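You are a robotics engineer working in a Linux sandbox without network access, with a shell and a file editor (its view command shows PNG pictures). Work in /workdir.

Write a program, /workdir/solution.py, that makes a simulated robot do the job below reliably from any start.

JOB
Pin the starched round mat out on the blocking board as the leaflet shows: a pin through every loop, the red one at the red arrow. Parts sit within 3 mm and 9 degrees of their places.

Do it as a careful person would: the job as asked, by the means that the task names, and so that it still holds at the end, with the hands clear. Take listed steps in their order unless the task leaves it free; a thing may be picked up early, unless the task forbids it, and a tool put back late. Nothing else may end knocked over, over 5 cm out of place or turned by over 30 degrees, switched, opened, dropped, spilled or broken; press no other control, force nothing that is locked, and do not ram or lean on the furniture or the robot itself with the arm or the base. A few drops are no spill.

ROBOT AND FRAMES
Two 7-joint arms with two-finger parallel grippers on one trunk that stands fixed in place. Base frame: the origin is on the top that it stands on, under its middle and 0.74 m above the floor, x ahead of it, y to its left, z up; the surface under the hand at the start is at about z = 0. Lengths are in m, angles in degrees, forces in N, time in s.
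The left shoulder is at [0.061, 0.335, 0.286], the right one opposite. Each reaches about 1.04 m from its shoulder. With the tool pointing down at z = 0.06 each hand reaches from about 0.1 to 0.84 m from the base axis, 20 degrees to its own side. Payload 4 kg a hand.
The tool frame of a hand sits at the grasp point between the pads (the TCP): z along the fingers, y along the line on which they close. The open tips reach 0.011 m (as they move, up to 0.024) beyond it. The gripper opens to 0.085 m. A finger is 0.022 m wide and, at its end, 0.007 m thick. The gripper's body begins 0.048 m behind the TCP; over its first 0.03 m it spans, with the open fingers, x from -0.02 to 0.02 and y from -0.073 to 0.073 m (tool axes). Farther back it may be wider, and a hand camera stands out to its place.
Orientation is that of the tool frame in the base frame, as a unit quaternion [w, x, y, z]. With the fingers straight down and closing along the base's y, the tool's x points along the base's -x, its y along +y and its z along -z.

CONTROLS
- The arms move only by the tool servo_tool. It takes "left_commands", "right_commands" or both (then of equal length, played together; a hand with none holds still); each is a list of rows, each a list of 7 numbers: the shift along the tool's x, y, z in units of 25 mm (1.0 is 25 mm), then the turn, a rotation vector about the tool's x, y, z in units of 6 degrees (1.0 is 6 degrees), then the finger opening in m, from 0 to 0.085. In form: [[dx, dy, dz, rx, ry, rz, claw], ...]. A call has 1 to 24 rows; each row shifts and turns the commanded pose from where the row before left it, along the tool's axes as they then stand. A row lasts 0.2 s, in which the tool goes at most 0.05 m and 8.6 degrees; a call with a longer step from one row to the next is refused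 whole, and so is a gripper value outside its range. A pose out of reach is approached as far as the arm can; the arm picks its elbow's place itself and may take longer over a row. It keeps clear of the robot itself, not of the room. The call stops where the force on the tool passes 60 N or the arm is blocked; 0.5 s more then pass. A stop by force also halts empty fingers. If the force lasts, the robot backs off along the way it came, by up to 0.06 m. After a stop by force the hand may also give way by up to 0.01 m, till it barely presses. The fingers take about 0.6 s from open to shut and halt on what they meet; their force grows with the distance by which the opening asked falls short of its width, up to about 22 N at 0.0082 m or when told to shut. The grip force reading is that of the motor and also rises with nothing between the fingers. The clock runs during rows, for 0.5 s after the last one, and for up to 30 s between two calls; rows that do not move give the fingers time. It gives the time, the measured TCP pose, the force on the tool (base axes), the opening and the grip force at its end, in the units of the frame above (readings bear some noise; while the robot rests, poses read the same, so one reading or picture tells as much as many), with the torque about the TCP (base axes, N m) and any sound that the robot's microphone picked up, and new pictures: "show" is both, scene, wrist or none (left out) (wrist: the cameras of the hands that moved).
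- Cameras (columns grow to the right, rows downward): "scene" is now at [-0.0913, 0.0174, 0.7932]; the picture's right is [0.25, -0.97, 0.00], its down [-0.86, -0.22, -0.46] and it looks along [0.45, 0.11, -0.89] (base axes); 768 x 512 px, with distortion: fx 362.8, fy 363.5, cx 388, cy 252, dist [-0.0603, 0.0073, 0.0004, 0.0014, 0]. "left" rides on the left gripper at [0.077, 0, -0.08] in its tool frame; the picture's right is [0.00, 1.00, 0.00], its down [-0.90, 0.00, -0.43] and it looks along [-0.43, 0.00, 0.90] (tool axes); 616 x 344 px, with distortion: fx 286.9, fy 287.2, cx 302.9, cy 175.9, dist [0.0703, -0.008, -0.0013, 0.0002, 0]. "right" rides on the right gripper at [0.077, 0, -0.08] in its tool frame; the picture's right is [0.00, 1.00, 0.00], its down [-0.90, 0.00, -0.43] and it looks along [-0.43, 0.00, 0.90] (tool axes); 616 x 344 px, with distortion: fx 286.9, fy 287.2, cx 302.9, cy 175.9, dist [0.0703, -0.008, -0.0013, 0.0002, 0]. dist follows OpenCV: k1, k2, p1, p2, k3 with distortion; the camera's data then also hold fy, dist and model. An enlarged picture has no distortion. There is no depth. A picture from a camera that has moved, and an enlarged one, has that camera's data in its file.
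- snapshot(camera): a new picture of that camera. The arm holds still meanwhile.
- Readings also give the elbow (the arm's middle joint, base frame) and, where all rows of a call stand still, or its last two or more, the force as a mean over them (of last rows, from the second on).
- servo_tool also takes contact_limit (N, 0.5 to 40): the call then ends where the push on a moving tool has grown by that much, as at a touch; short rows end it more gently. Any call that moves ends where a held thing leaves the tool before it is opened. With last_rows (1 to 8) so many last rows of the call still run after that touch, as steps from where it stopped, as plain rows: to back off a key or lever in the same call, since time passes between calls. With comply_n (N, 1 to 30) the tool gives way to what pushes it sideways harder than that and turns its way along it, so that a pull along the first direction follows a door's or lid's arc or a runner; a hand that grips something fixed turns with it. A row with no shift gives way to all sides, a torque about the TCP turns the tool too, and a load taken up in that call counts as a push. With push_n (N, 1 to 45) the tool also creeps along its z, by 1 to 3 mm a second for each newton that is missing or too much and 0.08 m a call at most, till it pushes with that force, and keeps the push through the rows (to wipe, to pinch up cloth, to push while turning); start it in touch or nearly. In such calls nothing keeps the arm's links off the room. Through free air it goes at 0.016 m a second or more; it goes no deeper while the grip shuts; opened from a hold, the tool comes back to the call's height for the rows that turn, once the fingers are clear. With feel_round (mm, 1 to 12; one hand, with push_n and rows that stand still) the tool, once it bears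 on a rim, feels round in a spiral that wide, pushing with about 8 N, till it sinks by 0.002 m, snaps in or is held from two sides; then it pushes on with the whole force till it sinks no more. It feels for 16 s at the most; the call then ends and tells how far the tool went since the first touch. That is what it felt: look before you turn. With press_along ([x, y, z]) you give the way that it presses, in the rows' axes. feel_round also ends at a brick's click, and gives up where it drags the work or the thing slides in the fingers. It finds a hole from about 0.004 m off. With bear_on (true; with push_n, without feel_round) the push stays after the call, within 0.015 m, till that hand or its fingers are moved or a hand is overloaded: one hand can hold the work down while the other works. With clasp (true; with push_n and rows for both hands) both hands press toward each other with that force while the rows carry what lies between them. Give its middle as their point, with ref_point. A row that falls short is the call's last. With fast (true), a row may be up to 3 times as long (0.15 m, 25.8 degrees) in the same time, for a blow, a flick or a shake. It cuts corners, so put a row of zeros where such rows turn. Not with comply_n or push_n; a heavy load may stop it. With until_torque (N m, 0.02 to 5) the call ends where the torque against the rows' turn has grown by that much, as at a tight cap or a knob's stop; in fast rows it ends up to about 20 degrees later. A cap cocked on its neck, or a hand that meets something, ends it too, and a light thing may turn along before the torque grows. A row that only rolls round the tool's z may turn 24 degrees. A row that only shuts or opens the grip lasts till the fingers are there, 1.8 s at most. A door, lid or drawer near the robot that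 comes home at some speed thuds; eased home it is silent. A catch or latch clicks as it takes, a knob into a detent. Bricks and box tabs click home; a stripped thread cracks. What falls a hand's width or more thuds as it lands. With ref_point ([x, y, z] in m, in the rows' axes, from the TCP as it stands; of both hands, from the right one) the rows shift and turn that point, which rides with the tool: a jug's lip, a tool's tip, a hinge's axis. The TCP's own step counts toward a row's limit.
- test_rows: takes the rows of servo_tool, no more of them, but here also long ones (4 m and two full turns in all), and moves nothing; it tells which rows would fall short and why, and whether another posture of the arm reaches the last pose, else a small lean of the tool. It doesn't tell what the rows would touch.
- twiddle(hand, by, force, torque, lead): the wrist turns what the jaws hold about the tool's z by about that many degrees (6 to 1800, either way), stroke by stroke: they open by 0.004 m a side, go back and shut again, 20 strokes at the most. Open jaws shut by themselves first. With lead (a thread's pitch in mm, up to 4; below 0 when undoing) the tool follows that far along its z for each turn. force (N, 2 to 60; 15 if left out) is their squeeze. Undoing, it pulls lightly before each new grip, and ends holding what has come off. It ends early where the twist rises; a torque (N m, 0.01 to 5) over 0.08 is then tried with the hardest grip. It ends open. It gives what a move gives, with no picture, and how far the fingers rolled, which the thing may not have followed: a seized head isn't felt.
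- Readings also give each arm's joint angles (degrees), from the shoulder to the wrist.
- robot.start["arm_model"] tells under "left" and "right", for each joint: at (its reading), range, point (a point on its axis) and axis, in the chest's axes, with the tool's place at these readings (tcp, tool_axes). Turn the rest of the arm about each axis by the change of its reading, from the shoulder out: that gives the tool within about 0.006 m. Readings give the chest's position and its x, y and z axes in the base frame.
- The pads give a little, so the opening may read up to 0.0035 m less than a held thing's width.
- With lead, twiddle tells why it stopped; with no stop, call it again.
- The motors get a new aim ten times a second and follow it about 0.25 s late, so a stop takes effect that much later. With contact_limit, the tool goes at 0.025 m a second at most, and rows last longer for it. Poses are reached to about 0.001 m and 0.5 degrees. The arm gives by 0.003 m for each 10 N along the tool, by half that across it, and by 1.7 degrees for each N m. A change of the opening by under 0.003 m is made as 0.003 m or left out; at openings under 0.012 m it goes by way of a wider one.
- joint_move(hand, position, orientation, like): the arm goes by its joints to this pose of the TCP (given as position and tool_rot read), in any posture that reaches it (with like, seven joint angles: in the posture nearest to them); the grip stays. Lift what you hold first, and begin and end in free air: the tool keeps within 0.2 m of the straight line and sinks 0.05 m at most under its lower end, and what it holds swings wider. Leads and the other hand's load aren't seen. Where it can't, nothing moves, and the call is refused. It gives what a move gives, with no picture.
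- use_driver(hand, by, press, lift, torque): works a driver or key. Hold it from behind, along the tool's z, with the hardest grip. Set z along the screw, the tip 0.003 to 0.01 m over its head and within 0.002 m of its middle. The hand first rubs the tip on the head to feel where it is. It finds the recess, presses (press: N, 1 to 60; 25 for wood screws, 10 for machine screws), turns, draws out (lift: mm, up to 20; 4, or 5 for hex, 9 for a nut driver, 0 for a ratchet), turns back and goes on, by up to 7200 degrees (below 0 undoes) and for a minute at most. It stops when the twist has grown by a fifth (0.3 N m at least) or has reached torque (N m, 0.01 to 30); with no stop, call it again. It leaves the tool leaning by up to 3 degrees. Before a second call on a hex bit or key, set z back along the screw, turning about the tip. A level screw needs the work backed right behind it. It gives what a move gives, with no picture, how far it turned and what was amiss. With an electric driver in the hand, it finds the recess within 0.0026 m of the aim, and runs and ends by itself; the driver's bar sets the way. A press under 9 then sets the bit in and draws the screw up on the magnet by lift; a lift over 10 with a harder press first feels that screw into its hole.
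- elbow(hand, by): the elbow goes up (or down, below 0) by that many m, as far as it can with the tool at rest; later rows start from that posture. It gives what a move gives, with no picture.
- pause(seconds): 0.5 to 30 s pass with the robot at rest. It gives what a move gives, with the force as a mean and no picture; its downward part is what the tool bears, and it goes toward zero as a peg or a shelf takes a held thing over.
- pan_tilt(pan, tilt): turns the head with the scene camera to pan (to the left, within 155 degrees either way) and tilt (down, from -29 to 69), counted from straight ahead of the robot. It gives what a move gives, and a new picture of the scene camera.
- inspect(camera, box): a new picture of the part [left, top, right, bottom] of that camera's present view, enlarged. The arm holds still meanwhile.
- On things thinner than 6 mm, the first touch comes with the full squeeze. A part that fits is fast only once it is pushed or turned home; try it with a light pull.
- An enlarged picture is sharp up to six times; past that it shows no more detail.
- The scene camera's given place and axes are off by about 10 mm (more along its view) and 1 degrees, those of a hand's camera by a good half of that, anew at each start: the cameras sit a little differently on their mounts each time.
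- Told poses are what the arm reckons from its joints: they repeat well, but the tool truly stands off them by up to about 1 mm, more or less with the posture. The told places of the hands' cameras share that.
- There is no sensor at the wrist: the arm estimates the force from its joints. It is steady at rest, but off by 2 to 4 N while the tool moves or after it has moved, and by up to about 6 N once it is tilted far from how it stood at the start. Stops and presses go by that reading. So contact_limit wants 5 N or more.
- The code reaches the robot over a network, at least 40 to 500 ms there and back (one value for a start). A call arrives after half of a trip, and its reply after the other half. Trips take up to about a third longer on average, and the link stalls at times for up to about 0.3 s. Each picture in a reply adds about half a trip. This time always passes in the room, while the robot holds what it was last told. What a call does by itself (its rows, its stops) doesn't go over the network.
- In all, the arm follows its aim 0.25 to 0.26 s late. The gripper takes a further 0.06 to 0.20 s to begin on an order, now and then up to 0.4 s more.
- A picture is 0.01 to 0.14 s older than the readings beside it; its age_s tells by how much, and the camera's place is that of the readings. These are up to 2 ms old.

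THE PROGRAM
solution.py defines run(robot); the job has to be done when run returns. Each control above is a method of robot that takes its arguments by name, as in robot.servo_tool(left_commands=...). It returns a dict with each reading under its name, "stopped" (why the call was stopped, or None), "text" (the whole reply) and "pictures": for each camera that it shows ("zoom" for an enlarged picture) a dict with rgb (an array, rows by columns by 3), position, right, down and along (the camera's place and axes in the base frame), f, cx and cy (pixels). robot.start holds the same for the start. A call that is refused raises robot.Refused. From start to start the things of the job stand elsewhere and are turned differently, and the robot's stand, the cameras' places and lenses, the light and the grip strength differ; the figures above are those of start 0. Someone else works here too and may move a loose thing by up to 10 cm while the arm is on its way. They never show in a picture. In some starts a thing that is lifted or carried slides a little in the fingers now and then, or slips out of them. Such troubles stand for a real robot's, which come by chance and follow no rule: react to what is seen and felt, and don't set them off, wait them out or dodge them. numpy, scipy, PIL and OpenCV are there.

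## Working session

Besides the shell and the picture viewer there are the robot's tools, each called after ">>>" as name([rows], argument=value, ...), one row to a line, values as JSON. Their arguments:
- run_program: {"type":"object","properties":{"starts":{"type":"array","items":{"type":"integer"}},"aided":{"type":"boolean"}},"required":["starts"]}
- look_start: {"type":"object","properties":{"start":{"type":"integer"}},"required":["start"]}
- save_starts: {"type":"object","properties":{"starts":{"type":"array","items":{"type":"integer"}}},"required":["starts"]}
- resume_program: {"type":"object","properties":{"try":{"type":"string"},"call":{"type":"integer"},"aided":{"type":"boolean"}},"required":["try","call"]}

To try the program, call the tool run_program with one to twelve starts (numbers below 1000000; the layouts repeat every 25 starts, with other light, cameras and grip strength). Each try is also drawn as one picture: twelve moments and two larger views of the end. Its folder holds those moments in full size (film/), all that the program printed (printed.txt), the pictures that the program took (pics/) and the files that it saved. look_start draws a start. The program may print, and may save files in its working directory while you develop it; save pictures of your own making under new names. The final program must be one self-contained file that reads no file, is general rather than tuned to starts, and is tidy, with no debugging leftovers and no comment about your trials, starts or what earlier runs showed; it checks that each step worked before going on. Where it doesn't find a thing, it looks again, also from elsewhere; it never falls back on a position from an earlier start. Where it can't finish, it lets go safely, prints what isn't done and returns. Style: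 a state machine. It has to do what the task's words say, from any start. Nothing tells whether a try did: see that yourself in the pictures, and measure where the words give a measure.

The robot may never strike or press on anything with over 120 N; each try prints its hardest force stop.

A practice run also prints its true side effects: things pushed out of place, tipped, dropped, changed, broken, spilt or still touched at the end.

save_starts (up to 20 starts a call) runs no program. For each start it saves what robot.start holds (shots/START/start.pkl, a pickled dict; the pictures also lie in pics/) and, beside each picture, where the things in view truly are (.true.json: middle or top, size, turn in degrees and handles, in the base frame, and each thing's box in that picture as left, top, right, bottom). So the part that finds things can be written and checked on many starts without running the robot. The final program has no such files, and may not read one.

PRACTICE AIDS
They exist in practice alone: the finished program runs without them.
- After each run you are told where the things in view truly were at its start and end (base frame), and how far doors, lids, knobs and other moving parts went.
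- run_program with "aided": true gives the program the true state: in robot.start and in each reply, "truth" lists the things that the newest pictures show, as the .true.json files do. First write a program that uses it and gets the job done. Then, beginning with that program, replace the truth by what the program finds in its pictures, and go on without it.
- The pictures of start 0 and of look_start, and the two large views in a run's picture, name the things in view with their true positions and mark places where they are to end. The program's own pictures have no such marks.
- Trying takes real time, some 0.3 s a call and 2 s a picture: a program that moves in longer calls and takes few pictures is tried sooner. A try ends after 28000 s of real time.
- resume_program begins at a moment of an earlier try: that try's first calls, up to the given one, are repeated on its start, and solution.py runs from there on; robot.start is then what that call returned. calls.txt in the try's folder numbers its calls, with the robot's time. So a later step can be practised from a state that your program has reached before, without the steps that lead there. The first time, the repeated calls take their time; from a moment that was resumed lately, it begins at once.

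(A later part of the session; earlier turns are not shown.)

View /workdir/pics/m1.png

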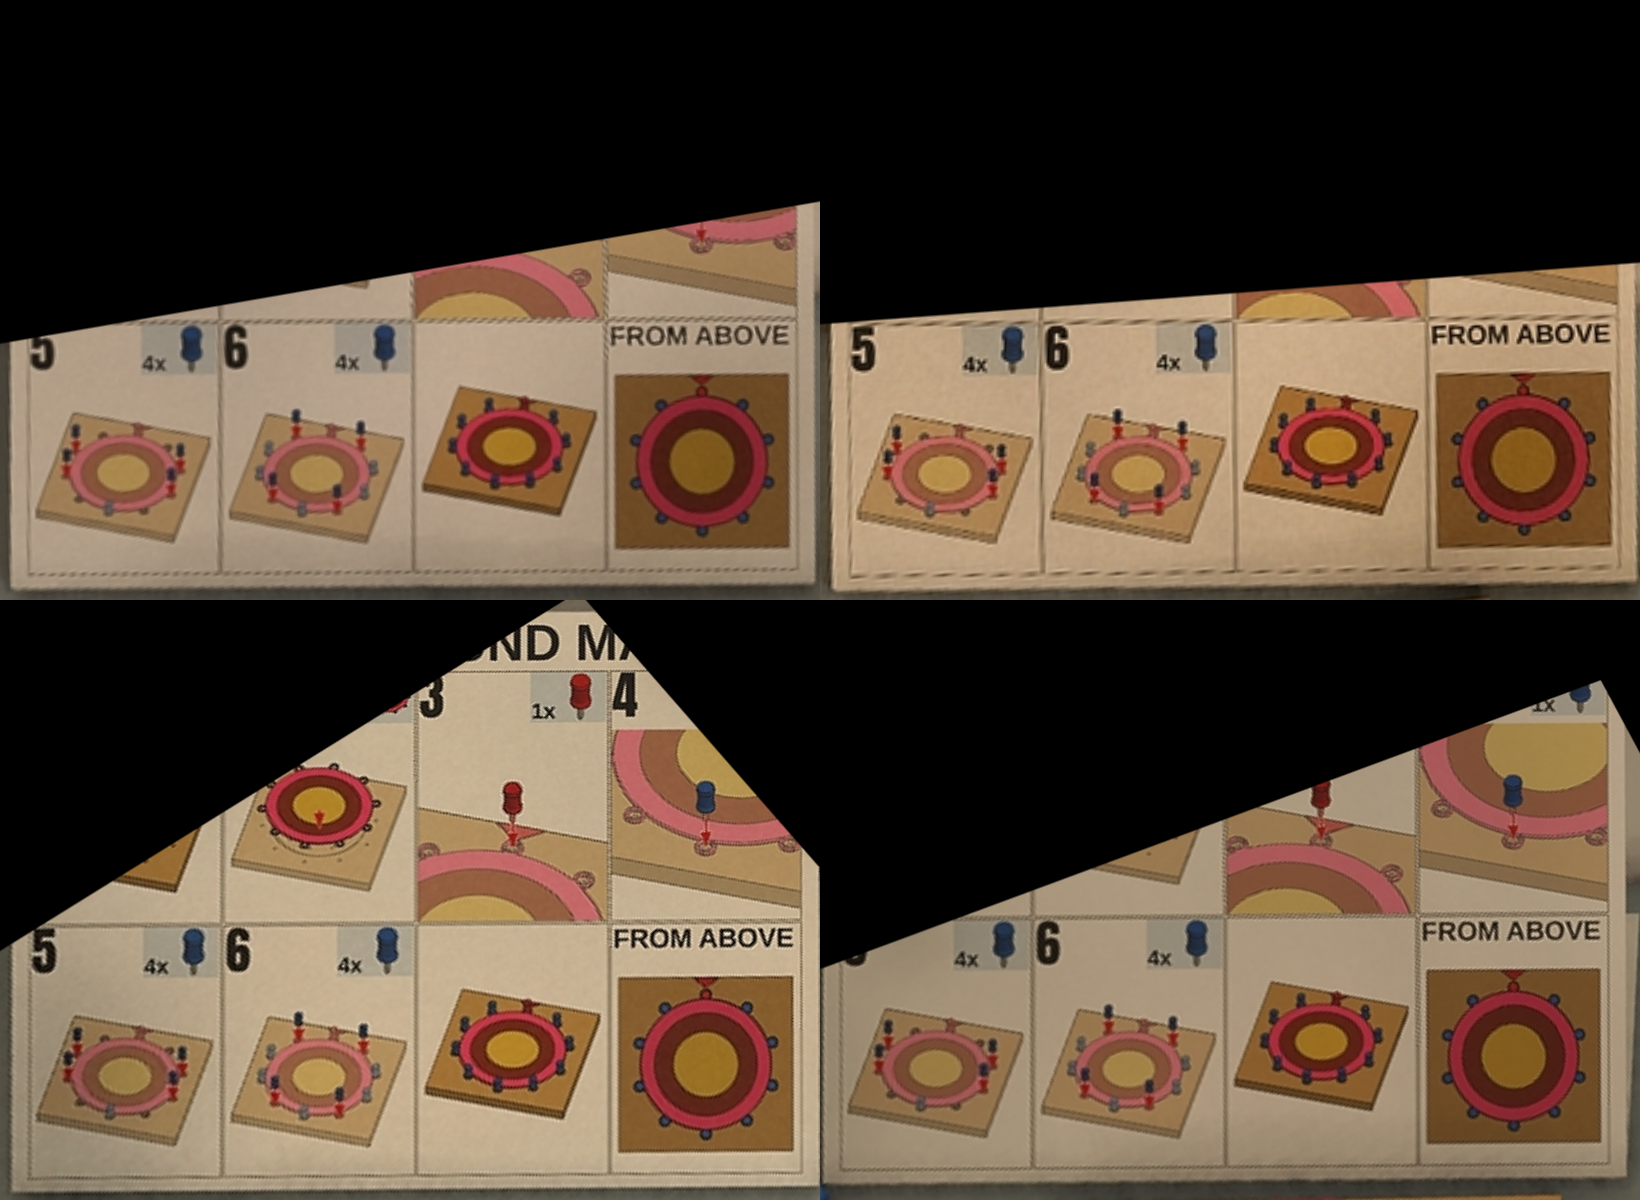

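```bash
cd /workdir && cat build.sh && wc -l src/*.py && cat src/10_geometry.py src/20_kinematics.py src/30_view.py
```

```text
#!/bin/bash
cd /workdir; cat src/[0-9]*.py > sol.py; cp sol.py solution.py
if [ -n "$1" ]; then for f in "$@"; do cat $f >> solution.py; done; fi
   175 src/10_geometry.py
   119 src/20_kinematics.py
   128 src/30_view.py
   134 src/40_room.py
   115 src/45_calib.py
   254 src/50_parts.py
    82 src/55_held.py
   122 src/60_world.py
   270 src/70_arm.py
   272 src/75_plans.py
   567 src/80_job.py
  2238 total
"""Pins a starched round mat out on a blocking board, in the order that the leaflet shows.

One arm does the work while the other stays parked. The cameras are first calibrated on the
board's holes. The mat is carried by one of its loops. A lying pin is gripped with the hand
leaning one way and set with the hand leaning the other way, which stands it upright; a pin
that cannot be gripped like that is first laid down on a free part of the table.
"""
import contextlib
import functools
import itertools
from dataclasses import dataclass

import cv2
import numpy as np
from scipy.optimize import least_squares, minimize
from scipy.spatial.transform import Rotation

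# Sizes of the things, in m.
BOARD_SIDE, BOARD_TOP = 0.26, 0.02
OUTER_RING, INNER_RING, HOLE_RADIUS, LOOPS = 0.104, 0.068, 0.0024, 10
MAT_RADIUS, MAT_THICK = 0.0974, 0.004
LOOP_RADIUS, YARN_RADIUS = 0.0064, 0.0019
BLOCK_SIZE, BLOCK_TOP = (0.205, 0.08), 0.02
STAND_RADIUS, STAND_TOP = 0.08, 0.046
LEAFLET_WIDTH, LEAFLET_DEPTH, LEAFLET_TOP = 0.42, 0.15, 0.265
HEAD_RADIUS, HEAD_HALF, SHAFT_RADIUS, PIN_TIP = 0.007, 0.0105, 0.002, 0.0275
FINGER_HALF, FINGER_TIP, WIDE_FINGER_TIP = 0.011, 0.024, 0.0224
MAT_TOP = BOARD_TOP + MAT_THICK
HEAD_IN_BLOCK, HEAD_IN_BOARD = 0.0325, 0.0345

# The leaflet's steps 3 to 6: holes counted round the ring from the red arrow, with their pins.
PIN_ORDER = [(0, "red")] + [(hole, "blue") for hole in (5, 2, 7, 3, 8, 1, 6, 4, 9)]

UP = np.array([0.0, 0.0, 1.0])
LEAFLET_FACE = np.array([-LEAFLET_TOP, 0, LEAFLET_DEPTH]) / np.hypot(LEAFLET_TOP, LEAFLET_DEPTH)


class Setback(Exception):
    """A step did not work; the state machine looks again and retries."""


class Refusal(Setback):
    """The robot would not carry out a call."""


# ---------------------------------------------------------------- geometry

def turn(axis, degrees):
    return Rotation.from_euler(axis, degrees, degrees=True).as_matrix()


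def pose(rotation, position):
    matrix = np.eye(4)
    matrix[:3, :3], matrix[:3, 3] = rotation, position
    return matrix


def nudge(six):
    """The pose of a shift (first three numbers) and a rotation vector (last three)."""
    return pose(Rotation.from_rotvec(six[3:6]).as_matrix(), six[:3])


def shifted(frame, shift):
    return pose(frame[:3, :3], frame[:3, 3] + shift)


def apply(frame, points):
    return np.asarray(points) @ frame[:3, :3].T + frame[:3, 3]


def inverse(frame):
    return pose(frame[:3, :3].T, -frame[:3, :3].T @ frame[:3, 3])


def length(vectors):
    return np.linalg.norm(vectors, axis=-1)


def unit(vectors):
    return vectors / np.maximum(length(vectors), 1e-12)[..., None]


def heading(degrees):
    """Level unit vectors at these bearings."""
    angle = np.radians(degrees)
    return np.stack([np.cos(angle), np.sin(angle), 0 * angle], -1)


def bearing(vector):
    return np.degrees(np.arctan2(vector[..., 1], vector[..., 0]))


def wrap(degrees, period=360):
    return (degrees + period / 2) % period - period / 2


def angle_between(a, b):
    return np.degrees(np.arccos(np.clip(a @ b, -1, 1)))


def at_height(point, z):
    return np.array([point[0], point[1], z])


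def level_pose(point, yaw, z):
    return pose(turn("z", yaw), at_height(point, z))


def pose_gap(a, b):
    """Distance and angle between two poses."""
    return (length(a[:3, 3] - b[:3, 3]),
            np.degrees(Rotation.from_matrix(a[:3, :3].T @ b[:3, :3]).magnitude()))


def blend(a, b, share):
    swing = Rotation.from_matrix(a[:3, :3].T @ b[:3, :3]).as_rotvec()
    return pose(a[:3, :3] @ Rotation.from_rotvec(swing * share).as_matrix(),
                a[:3, 3] + share * (b[:3, 3] - a[:3, 3]))


def hand_rotation(azimuth, lean):
    """Fingers down, camera on the side of azimuth; lean swings the tips toward that side."""
    return turn("z", azimuth + 180) @ np.diag([-1.0, 1.0, -1.0]) @ turn("y", lean)


def pose_through(rotation, tool_point, target):
    """The tool pose with this rotation that brings a point of the tool to the target."""
    return pose(rotation, target - rotation @ tool_point)


def ring(radius):
    return radius * heading(np.arange(LOOPS) * 360 / LOOPS)


def grid(centre, half, step):
    """A level square of points; rows run along y and columns along x."""
    count = int(round(half / step))
    x, y = np.meshgrid(*[np.arange(-count, count + 1) * step] * 2)
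    return np.stack([x, y, 0 * x], -1) + centre


def segment_distance(points, a, b):
    along = np.clip((points - a) @ (b - a) / ((b - a) @ (b - a)), 0, 1)
    return length(points - a - along[..., None] * (b - a))


def outside(*excesses):
    """Signed distance to a solid, from the signed distances to its faces."""
    excesses = np.stack(excesses)
    return np.sqrt((np.maximum(excesses, 0) ** 2).sum(0)) + np.minimum(excesses.max(0), 0)


def slab_distance(points, top, size):
    """Signed distance to a rectangular slab whose top face has the given pose."""
    local = apply(inverse(top), points)
    return outside(abs(local[..., 0]) - size[0] / 2, abs(local[..., 1]) - size[1] / 2,
                   local[..., 2])


@dataclass(eq=False)
class Pin:
    """A pin: the middle of its head and, once known, the direction from there to its tip."""
    colour: str
    head: np.ndarray
    axis: np.ndarray = None
    tries: int = 0

    @property
    def tip(self):
        return self.head + PIN_TIP * self.axis

    def moved(self, frame):
        return Pin(self.colour, apply(frame, self.head), frame[:3, :3] @ self.axis, self.tries)


# ---------------------------------------------------------------- the robot's shape

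def finger_points(opening):
    """Points on the outline of the two finger pads, in the tool frame."""
    inner = opening / 2
    return np.array([(x, side * y, z) for side in (-1, 1)
                     for x in np.linspace(-FINGER_HALF, FINGER_HALF, 4)
                     for y in (inner, inner + 0.007)
                     for z in (FINGER_TIP, 0.014, 0.0)])


def hand_spheres(opening):
    """Spheres (x, y, z, radius) that cover the hand behind its pads, in the tool frame."""
    inner = opening / 2
    spheres = [(0, 0, z, 0.044) for z in (-0.115, -0.145, -0.175, -0.205, -0.235)]
    spheres += [(0, 0, -0.27, 0.05), (0, 0, -0.065, 0.025), (0.082, 0, -0.102, 0.024)]
    for side in (-1, 1):
        spheres += [(0, side * (inner + 0.007), z, 0.0075) for z in (0.011, 0.002, -0.008)]
        spheres += [(0, side * (inner + 0.014), -0.03, 0.02),
                    (0, side * (0.03 + 0.55 * inner), -0.05, 0.021),
                    (0, side * (0.047 + 0.2 * inner), -0.072, 0.018),
                    (-0.044, side * 0.008, -0.096, 0.015), (-0.044, side * 0.008, -0.114, 0.015),
                    (0.058, side * 0.025, -0.155, 0.028)]
    return np.array(spheres)


class Kinematics:
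    """One arm's joint geometry, brought to the base frame and to all joints at zero."""

    def __init__(self, model, chest):
        self.limits = np.array(model["range"], float)
        self.axes = unit(np.array(model["axis"]) @ chest[:3, :3].T)
        self.points = apply(chest, model["point"])
        self.tool_at_zero = chest @ pose(np.array(model["tool_axes"]).T, model["tcp"])
        links = self.links(-np.array(model["at"]))
        self.axes = np.array([link[:3, :3] @ axis for link, axis in zip(links, self.axes)])
        self.points = np.array([apply(link, point) for link, point in zip(links, self.points)])
        self.tool_at_zero = links[-1] @ self.tool_at_zero
        self.shoulder = self.points[1]

    def links(self, joints):
        """How each of the seven links is displaced at these joint angles."""
        angles = np.radians(joints)
        steps = np.tile(np.eye(4), angles.shape + (1, 1))
        turns = Rotation.from_rotvec((angles[..., None] * self.axes).reshape(-1, 3))
        steps[..., :3, :3] = turns.as_matrix().reshape(angles.shape + (3, 3))
        steps[..., :3, 3] = self.points - (steps[..., :3, :3] @ self.points[..., None])[..., 0]
        for i in range(1, 7):
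            steps[..., i, :, :] = steps[..., i - 1, :, :] @ steps[..., i, :, :]
        return steps

    def joint_places(self, links):
        return (links[..., :3, :3] @ self.points[..., None])[..., 0] + links[..., :3, 3]

    def tool(self, joints):
        return self.links(joints)[..., 6, :, :] @ self.tool_at_zero

    def limb_points(self, joints):
        """Points along the middle of the upper arm and the forearm."""
        places = self.joint_places(self.links(joints))
        share = np.linspace(0, 1, 8)[1:, None]
        return np.concatenate([places[..., [a], :] * (1 - share) + places[..., [b], :] * share
                               for a, b in ((1, 3), (3, 5))], -2)

    def spheres(self, joints, opening):
        """Spheres that cover the whole arm from its foot to its fingers."""
        foot = [(*self.points[0, :2], z, 0.05) for z in np.linspace(0.02, self.shoulder[2], 8)]
        limbs = np.c_[self.limb_points(joints), np.full(14, 0.06)]
        pads = finger_points(opening)
        hand = np.r_[hand_spheres(opening), np.c_[pads, np.full(len(pads), 0.003)]]
        return np.r_[foot, limbs, np.c_[apply(self.tool(joints), hand[:, :3]), hand[:, 3]]]

    def margin(self, joints):
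        """Degrees left to the nearest joint limit."""
        return np.minimum(joints - self.limits[:, 0], self.limits[:, 1] - joints).min(-1)

    def refine(self, joints, target, steps=5):
        """Pulls rows of joint angles onto a tool pose; also tells which rows got there."""
        joints = np.array(joints, float)
        for _ in range(steps):
            links = self.links(joints)
            tool = links[:, 6] @ self.tool_at_zero
            swing = Rotation.from_matrix(target[:3, :3] @ tool[:, :3, :3].transpose(0, 2, 1))
            error = np.c_[target[:3, 3] - tool[:, :3, 3], 0.3 * swing.as_rotvec()]
            axes = (links[..., :3, :3] @ self.axes[..., None])[..., 0]
            levers = tool[:, None, :3, 3] - self.joint_places(links)
            effect = np.concatenate([np.cross(axes, levers), 0.3 * axes], -1)
            normal = effect.transpose(0, 2, 1) @ effect + 1e-4 * np.eye(6)
            joints += np.degrees(effect @ np.linalg.solve(normal, error[..., None]))[..., 0]
        return joints, length(error) < 0.001

    def postures(self, target):
        """Joint angles with the elbow up that reach a tool pose."""
        upper, fore = length(self.points[[3, 5]] - self.points[[1, 3]])
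        wrist = apply(target @ inverse(self.tool_at_zero), self.points[5]) - self.shoulder
        cosine = (wrist @ wrist - upper ** 2 - fore ** 2) / (2 * upper * fore)
        reach, seeds = np.hypot(*wrist[:2]), []
        bend = np.arccos(np.clip(cosine, -1, 1))
        for twist in np.radians([0, -30, 30, -60, 60]):
            ahead, aside = fore * np.sin(bend) * np.cos(twist), fore * np.sin(bend) * np.sin(twist)
            if not -0.85 < cosine < 0.97 or abs(aside) > 0.95 * reach:
                continue
            pan = np.arctan2(wrist[1], wrist[0]) - np.arcsin(aside / reach)
            lift = (np.arctan2(np.sqrt(reach ** 2 - aside ** 2), wrist[2])
                    - np.arctan2(ahead, upper + fore * cosine))
            forearm = (Rotation.from_euler("ZYZ", [pan, lift, twist])
                       * Rotation.from_euler("Y", bend)).as_matrix()
            rest = forearm.T @ target[:3, :3] @ self.tool_at_zero[:3, :3].T
            roll, spin = np.arctan2(rest[1, 2], rest[0, 2]), np.arctan2(rest[2, 1], -rest[2, 0])
            nod = np.arccos(np.clip(rest[2, 2], -1, 1))
            seeds += [(pan, lift, twist, bend, roll, nod, spin),
                      (pan, lift, twist, bend, roll + np.pi, -nod, spin + np.pi)]
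        if not seeds:
            return np.zeros((0, 7))
        senses = np.sign(self.axes[np.arange(7), [2, 1, 2, 1, 2, 1, 2]])
        joints, reached = self.refine(wrap(np.degrees(seeds)) * senses, target)
        return joints[reached & (self.margin(joints) > 3)]


# ---------------------------------------------------------------- pictures

# Hue (degrees) and strength of each colour in the plane of log(red/green) and log(blue/green).
COLOURS = {"wood": (-71, -55, 0.45, 1.1), "block": (-54, -36, 0.42, 0.95),
           "yellow": (-85, -71, 0.8, 3), "brown": (-40, -20, 0.75, 3),
           "red": (-19, 3, 0.8, 5), "pink": (6, 35, 0.6, 5), "blue": (100, 170, 0.22, 5)}


def camera_pose(picture):
    axes = np.array([picture["right"], picture["down"], picture["along"]]).T
    return pose(Rotation.from_matrix(axes).as_matrix(), picture["position"])


class View:
    """A picture with its camera. Parts that show the robot or the leaflet are not open."""

    def __init__(self, picture, correction, robot_spheres=(), leaflet=None):
        self.rgb = np.asarray(picture["rgb"], np.float32)
        self.told = camera_pose(picture)
        self.frame = self.told @ correction
        self.focal = np.array([picture["f"], picture.get("fy", picture["f"])], float)
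        self.middle = np.array([picture["cx"], picture["cy"]], float)
        self.distortion = np.array(picture.get("dist", np.zeros(5)), float)
        self.size = np.array(self.rgb.shape[1::-1])
        self.logs = np.log(cv2.GaussianBlur(self.rgb, (0, 0), 0.7) + 4)
        self.warmth = self.logs[..., 0] - self.logs[..., 1]
        self.blueness = self.logs[..., 2] - self.logs[..., 1]
        self.hue = np.degrees(np.arctan2(self.blueness, self.warmth))
        self.strength = np.hypot(self.warmth, self.blueness)
        self.light = self.logs[..., :2].mean(-1)
        self.past_robot, self.open = self.unhidden(robot_spheres, leaflet)
        self.on_leaflet = self.past_robot > self.open

    @property
    def eye(self):
        return self.frame[:3, 3]

    def unhidden(self, spheres, leaflet):
        """Masks of what is seen past the robot, and past both the robot and the leaflet."""
        u, v = np.meshgrid(*[np.linspace(0, n - 1, n // 3) for n in self.size])
        rays, robot, paper = self.rays(np.stack([u, v], -1)), u < 0, u < 0
        for *centre, radius in spheres:
            way = np.array(centre) - self.eye
            if length(way) > radius:
                robot |= rays @ way > np.sqrt(way @ way - radius ** 2)
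        if leaflet is not None:
            eye, rays = apply(inverse(leaflet), self.eye), rays @ leaflet[:3, :3]
            reach = -(eye @ LEAFLET_FACE) / np.minimum(rays @ LEAFLET_FACE, -1e-6)
            _, y, z = np.moveaxis(eye + reach[..., None] * rays, -1, 0)
            paper = (reach > 0) & (abs(y) < LEAFLET_WIDTH / 2) & (z > 0.016) & (z < LEAFLET_TOP)
        return [cv2.resize(1 - hidden.astype(np.float32), tuple(self.size),
                           interpolation=cv2.INTER_NEAREST) for hidden in (robot, robot | paper)]

    def project(self, points):
        local = apply(inverse(self.frame), points)
        depth = np.maximum(local[..., 2], 1e-3)
        x, y = np.clip(local[..., 0] / depth, -2, 2), np.clip(local[..., 1] / depth, -2, 2)
        k1, k2, p1, p2, k3 = self.distortion
        r2 = x * x + y * y
        gain = 1 + r2 * (k1 + r2 * (k2 + r2 * k3))
        bent = np.stack([x * gain + 2 * p1 * x * y + p2 * (r2 + 2 * x * x),
                         y * gain + p1 * (r2 + 2 * y * y) + 2 * p2 * x * y], -1)
        return bent * self.focal + self.middle

    def rays(self, pixels):
        plain = (np.asarray(pixels, float) - self.middle) / self.focal
        if self.distortion.any() and plain.size:
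            plain = cv2.undistortPoints(plain.reshape(-1, 1, 2), np.eye(3),
                                        self.distortion).reshape(plain.shape)
        local = np.concatenate([plain, np.ones(plain.shape[:-1] + (1,))], -1)
        return unit(local) @ self.frame[:3, :3].T

    def on_level(self, pixels, z):
        rays = self.rays(pixels)
        return self.eye + rays * (z - self.eye[2]) / np.minimum(rays[..., 2:], -1e-3)

    def pixel_size(self, point):
        return apply(inverse(self.frame), point)[2] / self.focal[0]

    def sample(self, image, points, border=cv2.BORDER_CONSTANT):
        """An image's values where these points appear; by default zero outside the picture."""
        pixels = self.project(points).astype(np.float32)
        flat = pixels.reshape(-1, 2)
        padded = np.r_[flat, np.zeros((-len(flat) % 1024, 2), np.float32)].reshape(-1, 1024, 2)
        values = cv2.remap(np.asarray(image, np.float32), padded, None, cv2.INTER_LINEAR,
                           borderMode=border)
        channels = image.shape[2:]
        return values.reshape((-1,) + channels)[:len(flat)].reshape(pixels.shape[:-1] + channels)

    def sees(self, points):
        return self.sample(self.open, points) > 0.99

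    def mask(self, *colours):
        found = np.zeros(self.hue.shape, bool)
        for low, high, weak, strong in map(COLOURS.get, colours):
            found |= ((self.hue > low) & (self.hue < high)
                      & (self.strength > weak) & (self.strength < strong))
        return found

    def outline(self, mask):
        """Pixels along the border of a mask, except where the border is not the thing's own."""
        fine = cv2.resize(cv2.GaussianBlur(mask.astype(np.float32), (0, 0), 0.7), None,
                          fx=3, fy=3, interpolation=cv2.INTER_LINEAR)
        lines, _ = cv2.findContours((fine > 0.42).astype(np.uint8), cv2.RETR_LIST,
                                    cv2.CHAIN_APPROX_NONE)
        pixels = np.concatenate([line[::3, 0] for line in lines] + [np.zeros((0, 2), int)])
        free = cv2.erode(self.open, np.ones((5, 5)), borderValue=0)
        return (pixels[free[pixels[:, 1] // 3, pixels[:, 0] // 3] > 0] - 1) / 3


def thinned(items, count):
    return items[::len(items) // count + 1]


def opened(mask, size):
    shape = cv2.getStructuringElement(cv2.MORPH_ELLIPSE, (int(size) | 1,) * 2)
    return cv2.morphologyEx(mask.astype(np.uint8), cv2.MORPH_OPEN, shape)


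def peak(scores):
    return np.unravel_index(np.argmax(scores), scores.shape)


def robust(misses):
    """Residuals for a least-squares fit in which outliers count for little."""
    return np.sign(misses) * np.sqrt(np.log1p(misses ** 2))
```

```bash
cd /workdir && cat src/40_room.py src/45_calib.py
```

```text
# ---------------------------------------------------------------- finding the large things

AREA_MIDDLE, AREA_HALF = (0.35, 0.15), 0.75


def votes(views, points, colours, neutral=()):
    """+1 where the points show one of the colours, -1 where not, 0 where they are hidden."""
    total = 0
    for view in views:
        vote = np.where(view.mask(*colours), 1.0, -1.0) * ~view.mask(*neutral) * view.open
        total = total + view.sample(vote, points)
    return np.clip(total, -1, 1).astype(np.float32)


def find_slab(views, colour, size, z, near=AREA_MIDDLE, within=AREA_HALF, neutral=()):
    """The pose of the top face of a level rectangle of this colour, or None."""
    best, yaws = None, np.arange(0, 90 if size[0] == size[1] else 180, 4.0)
    for step in (0.005, 0.0015):
        points = grid(at_height(near, z), within, step)
        field = votes(views, points, [colour], neutral)
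        patch = grid(np.zeros(3), np.hypot(*size) / 2 + 0.02, step)
        found = []
        for yaw in yaws:
            excess = (abs(patch @ turn("z", yaw))[..., :2] - np.array(size) / 2).max(-1)
            shape = (excess < 0) - 1.0 * ((excess >= 0) & (excess < 0.012))
            scores = cv2.filter2D(field, -1, shape / abs(shape).sum(),
                                  borderType=cv2.BORDER_CONSTANT)
            found.append((scores.max(), yaw, points[peak(scores)]))
        best, yaw, near = max(found, key=lambda entry: entry[0])
        within, yaws = np.hypot(*size) / 2 + 0.03, yaw + np.arange(-4, 4.1, 0.5)
    return level_pose(near, yaw, z) if best > 0.3 else None


def find_board(views):
    """The rough pose of the board's top, its x toward the red arrow, and whether that showed."""
    board = find_slab(views, "wood", (BOARD_SIDE, BOARD_SIDE), BOARD_TOP,
                      neutral=("pink", "brown", "yellow", "red"))
    if board is None:
        return None, False
    sides = [board @ pose(turn("z", 90 * k), 0) for k in range(4)]
    patch = grid(np.array([BOARD_SIDE / 2 - 0.005, 0, 0]), 0.01, 0.002)
    redness = [max(view.sample(view.mask("red") * view.open, apply(side, patch)).mean()
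                   for view in views) for side in sides]
    second, first = np.sort(redness)[-2:]
    return sides[int(np.argmax(redness))], first > 0.15 and first > 1.5 * second


def find_mat_roughly(views, z):
    """The middle of the mat if it lies at about this height, or None."""
    points = grid(at_height(AREA_MIDDLE, z), AREA_HALF, 0.004)
    radius = length(grid(np.zeros(3), MAT_RADIUS, 0.004)) / MAT_RADIUS
    scores = 0
    for colour, low, high in (("yellow", 0, 0.42), ("brown", 0.52, 0.72), ("pink", 0.8, 1)):
        shape = 1.0 * ((radius >= low) & (radius < high))
        scores = scores + cv2.filter2D(votes(views, points, [colour]), -1, shape / shape.sum())
    return points[peak(scores)] if scores.max() > 0.8 else None


def table_mask(view, board):
    """Where the picture has the colour of the bare table round the board."""
    around = apply(board, grid(-BOARD_TOP * UP, 0.25, 0.01))
    plain = view.sees(around) & (view.sample(view.strength, around) < 0.25)
    if plain.sum() < 50:
        return np.zeros(view.hue.shape, bool)
    warmth, blueness = [cv2.GaussianBlur(layer, (0, 0), 1.0) for layer in
                        (view.warmth, view.blueness)]
    usual = [np.percentile(view.sample(layer, around)[plain], share)
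             for layer, share in ((warmth, 35), (blueness, 50), (view.light, 50))]
    return ((abs(warmth - usual[0] + 0.02) < 0.07) & (abs(blueness - usual[1]) < 0.12)
            & (view.light - usual[2] < 0.35) & (view.light - usual[2] > -0.8))


def find_walls(view, board):
    """The walls along the table's far and left edges, as (outward direction, distance)."""
    points = grid(at_height(AREA_MIDDLE, 0), AREA_HALF + 0.1, 0.004)
    table = view.sample(table_mask(view, board) * view.open, points)
    plain = view.sees(points) & (view.sample(view.strength, points) < 0.45)
    plain = cv2.erode(plain.astype(np.uint8), np.ones((7, 7))) > 0
    tone = cv2.GaussianBlur(view.sample(view.light + 3 * view.warmth, points), (0, 0), 1.2)
    rise = np.stack(np.gradient(tone)[::-1] + (0 * tone,), -1)
    rim = plain & (length(rise) > 0.02) & (cv2.blur(table, (9, 9)) > 0.15)
    rim_points, rise, surface = points[rim], rise[rim], points[opened(table > 0.5, 15) > 0]
    if len(rim_points) < 100:
        return None
    bins = np.arange(-1.5, 1.5, 0.002)

    def edge(direction):
        """The line with the clearest step from table to wall and little table beyond it."""
        weights = np.minimum(length(rise), 0.12) * (unit(rise) @ direction > 0.9)
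        steps = np.histogram(rim_points @ direction, bins, weights=weights)[0]
        beyond = np.cumsum(np.histogram(surface @ direction, bins)[0][::-1])[::-1]
        scores = np.convolve(steps, np.hanning(9), "same") * (beyond < 0.06 * len(surface))
        return scores.max(), bins[np.argmax(scores)] + 0.001

    yaw = max(np.arange(-60, 30, 0.5),
              key=lambda yaw: sum(edge(heading(yaw + side))[0] for side in (0, 90, 180)))
    return [(heading(yaw + side), edge(heading(yaw + side))[1]) for side in (0, 90)]


def find_neighbour(view, board, walls):
    """How far toward the left wall the wooden parts of the next workplace reach."""
    (ahead, far), (aside, _) = walls
    points = grid(at_height(board[:3, 3], 0), 0.8, 0.01)
    wooden = view.sample(opened(view.mask("wood"), 5) * view.open, points) > 0.5
    beside = ((points - board[:3, 3]) @ aside < -0.38) & (abs(points @ ahead - far + 0.35) < 0.3)
    return (points @ aside)[wooden & beside].max(initial=-2.0)


def find_leaflet(view, board, far_wall):
    """The pose of the middle of the leaflet's lower edge, with x toward the wall behind it."""
    toward, distance = far_wall
    slope = unit(np.array([LEAFLET_DEPTH, 0, LEAFLET_TOP]))
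    across = np.array([0.0, 1.0, 0.0])
    rim = [(y * across, slope) for y in np.linspace(-0.2, 0.2, 21)]
    rim += [(side * LEAFLET_WIDTH / 2 * across + up * slope, -side * across)
            for side in (-1, 1) for up in np.linspace(0.015, 0.14, 10)]
    edge, inward = map(np.array, zip(*rim))
    table = table_mask(view, board)
    paper = cv2.GaussianBlur(((view.strength < 0.4) & ~table) * view.past_robot, (0, 0), 0.8)
    other = cv2.GaussianBlur((table | view.mask("wood")) * view.past_robot, (0, 0), 0.8)
    near = at_height(board[:3, 3] + toward * (distance - 0.2 - board[:3, 3] @ toward), 0)
    yaw, score = bearing(toward), 0
    for half, step, spread, inset in ((0.26, 0.008, 12, 0.009), (0.016, 0.002, 3, 0.004)):
        places, found = grid(near, half, step), []
        for trial in yaw + np.linspace(-spread, spread, 13):
            inner, outer = [places[:, :, None] + (edge + way * inset * inward) @ turn("z", trial).T
                            for way in (1, -1)]
            scores = (view.sample(paper, inner) * view.sample(other, outer)
                      - 0.5 * view.sample(other, inner)).mean(-1)
            found.append((scores.max(), trial, places[peak(scores)]))
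        score, yaw, near = max(found, key=lambda entry: entry[0])
    return level_pose(near, yaw, 0) if score > 0.15 else None


# ---------------------------------------------------------------- holes and calibration

def dark_spots(view, near, half):
    """Places of hole-like spots on the plane of the board's top."""
    step = 0.0004
    points = grid(at_height(near, BOARD_TOP), half, step)
    light = view.sample(view.light, points)
    radius = length(grid(np.zeros(3), 0.0052, step))
    core, collar = [shape / shape.sum() for shape in
                    (radius < 0.0018, (radius > 0.0036) & (radius < 0.0052))]
    surround = cv2.filter2D(light, -1, collar)
    depth = surround - cv2.filter2D(light, -1, core)
    on_wood = cv2.filter2D(view.sample(view.mask("wood"), points), -1, collar) > 0.85
    spots = []
    for row, column in np.argwhere((depth > 0.45) & on_wood
                                   & (depth == cv2.dilate(depth, np.ones((15, 15))))):
        patch = grid(points[row, column], 0.0036, 0.00015)
        shade = np.exp(view.sample(view.light, patch) - surround[row, column])
        weights = np.clip((0.8 - shade) / 0.2, 0, 1)[..., None]
        spots.append((patch * weights).sum((0, 1)) / weights.sum())
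    return np.array(spots).reshape(-1, 3)


def match_holes(view, board):
    """Holes of the board (in its own frame) with the pixels where this view shows them."""
    pattern = np.r_[ring(OUTER_RING), ring(INNER_RING)]
    spots = dark_spots(view, board[:3, 3], 0.14)
    best, misses = 0, np.ones((len(pattern), len(spots)))
    for scale in np.arange(0.88, 1.13, 0.02):
        offsets = spots[None] - apply(board, scale * pattern)[:, None]
        for shift in offsets[length(offsets) < 0.05]:
            score = np.exp(-(length(offsets - shift) / 0.005) ** 2).sum()
            if score > best:
                best, misses = score, length(offsets - shift)
    hole, spot = np.nonzero(misses < 0.007)
    return pattern[hole], view.project(spots[spot])


def calibrate(views, board, mount_doubt, board_doubt):
    """A camera's offset on its mount and the board's pose that best explain the holes seen.

    Returns both and the remaining error in m, or None if too few holes show.
    """
    sightings = [(view, *match_holes(view, board)) for view in views]
    sightings = [(view, holes, view.rays(pixels) @ view.frame[:3, :3])
                 for view, holes, pixels in sightings if len(holes) >= 8]
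    if len(sightings) < min(len(views), 3):
        return None

    def placed(values):
        return board @ nudge([values[6], values[7], 0, 0, 0, values[8]])

    def misses(values):
        found = []
        for view, holes, rays in sightings:
            local = apply(inverse(view.told @ nudge(values)) @ placed(values), holes)
            found.append((local - rays * length(local)[:, None]).ravel())
        return np.concatenate(found)

    doubt = np.r_[[mount_doubt] * 3, [2 * mount_doubt] * 3, [board_doubt] * 2, 5 * board_doubt]
    fit = least_squares(lambda values: np.r_[misses(values) / 0.0003, values / doubt],
                        np.zeros(9), loss="soft_l1", x_scale=0.01)
    return nudge(fit.x), placed(fit.x), np.median(length(misses(fit.x).reshape(-1, 3)))


def fit_board(view, board):
    """Fits the board's edges; gives its pose, or None if too little of them shows."""
    rays = view.rays(thinned(view.outline(opened(view.mask("wood"), 3)), 1500))
    normals = heading(np.arange(4) * 90.0)

    def excess(values):
        frame = board @ nudge([values[0], values[1], 0, 0, 0, values[2]])
        eye, ways = apply(inverse(frame), view.eye), rays @ frame[:3, :3]
        heights = np.where(normals @ eye < BOARD_SIDE / 2, 0, -BOARD_TOP)
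        return normals @ eye + ways @ normals.T * (heights - eye[2]) / ways[:, 2:] - BOARD_SIDE / 2

    values = np.zeros(3)
    rays = rays[abs(excess(values).max(1)) < 0.01]
    if len(rays) < 60:
        return None
    for scale in (0.003, 0.0006):
        values = least_squares(lambda v: robust(excess(v).max(1) / scale), values, x_scale=0.01).x
    hits = (abs(excess(values)) < 0.0012).sum(0)
    if min(hits[0] + hits[2], hits[1] + hits[3]) < 20:
        return None
    return board @ nudge([values[0], values[1], 0, 0, 0, values[2]])


def loop_shows(view, hole):
    """Whether a loop of the mat lies round a hole."""
    yarn = grid(hole + MAT_THICK * UP, 0.002, 0.001)[..., None, :] + ring(LOOP_RADIUS)
    return view.sample(view.mask("pink", "red", "blue"), yarn).mean(-1).max() > 0.85


def find_hole(view, near):
    """The middle of a hole that shows through a loop of the mat, or None."""
    step = 0.0001
    points = grid(near, 0.011, step)
    yarn = cv2.dilate(opened(view.mask("pink", "red") & (view.blueness > -0.1), 5), np.ones((3, 3)))
    bare = view.sample(view.open * (yarn == 0), points)
    light = view.sample(view.light, points)
    wood = view.sample(view.mask("wood"), points) > 0.5
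    if wood.mean() < 0.05:
        return None
    radius = length(grid(np.zeros(3), HOLE_RADIUS + 0.001, step)) - HOLE_RADIUS
    means, shares = [], []
    for band in ((radius > -0.001) & (radius < 0), (radius > 0) & (radius < 0.0007)):
        shares.append(cv2.filter2D(bare, -1, band / band.sum()))
        means.append(cv2.filter2D(bare * np.exp(light - np.median(light[wood])), -1,
                                  band / band.sum()) / (shares[-1] + 1e-3))
    scores = ((means[1] - means[0]) * (np.min(shares, 0) > 0.35) * (means[0] < 0.6)
              * (length(points - near) < 0.0045))
    return points[peak(scores)] if scores.max() > 0.12 else None
```

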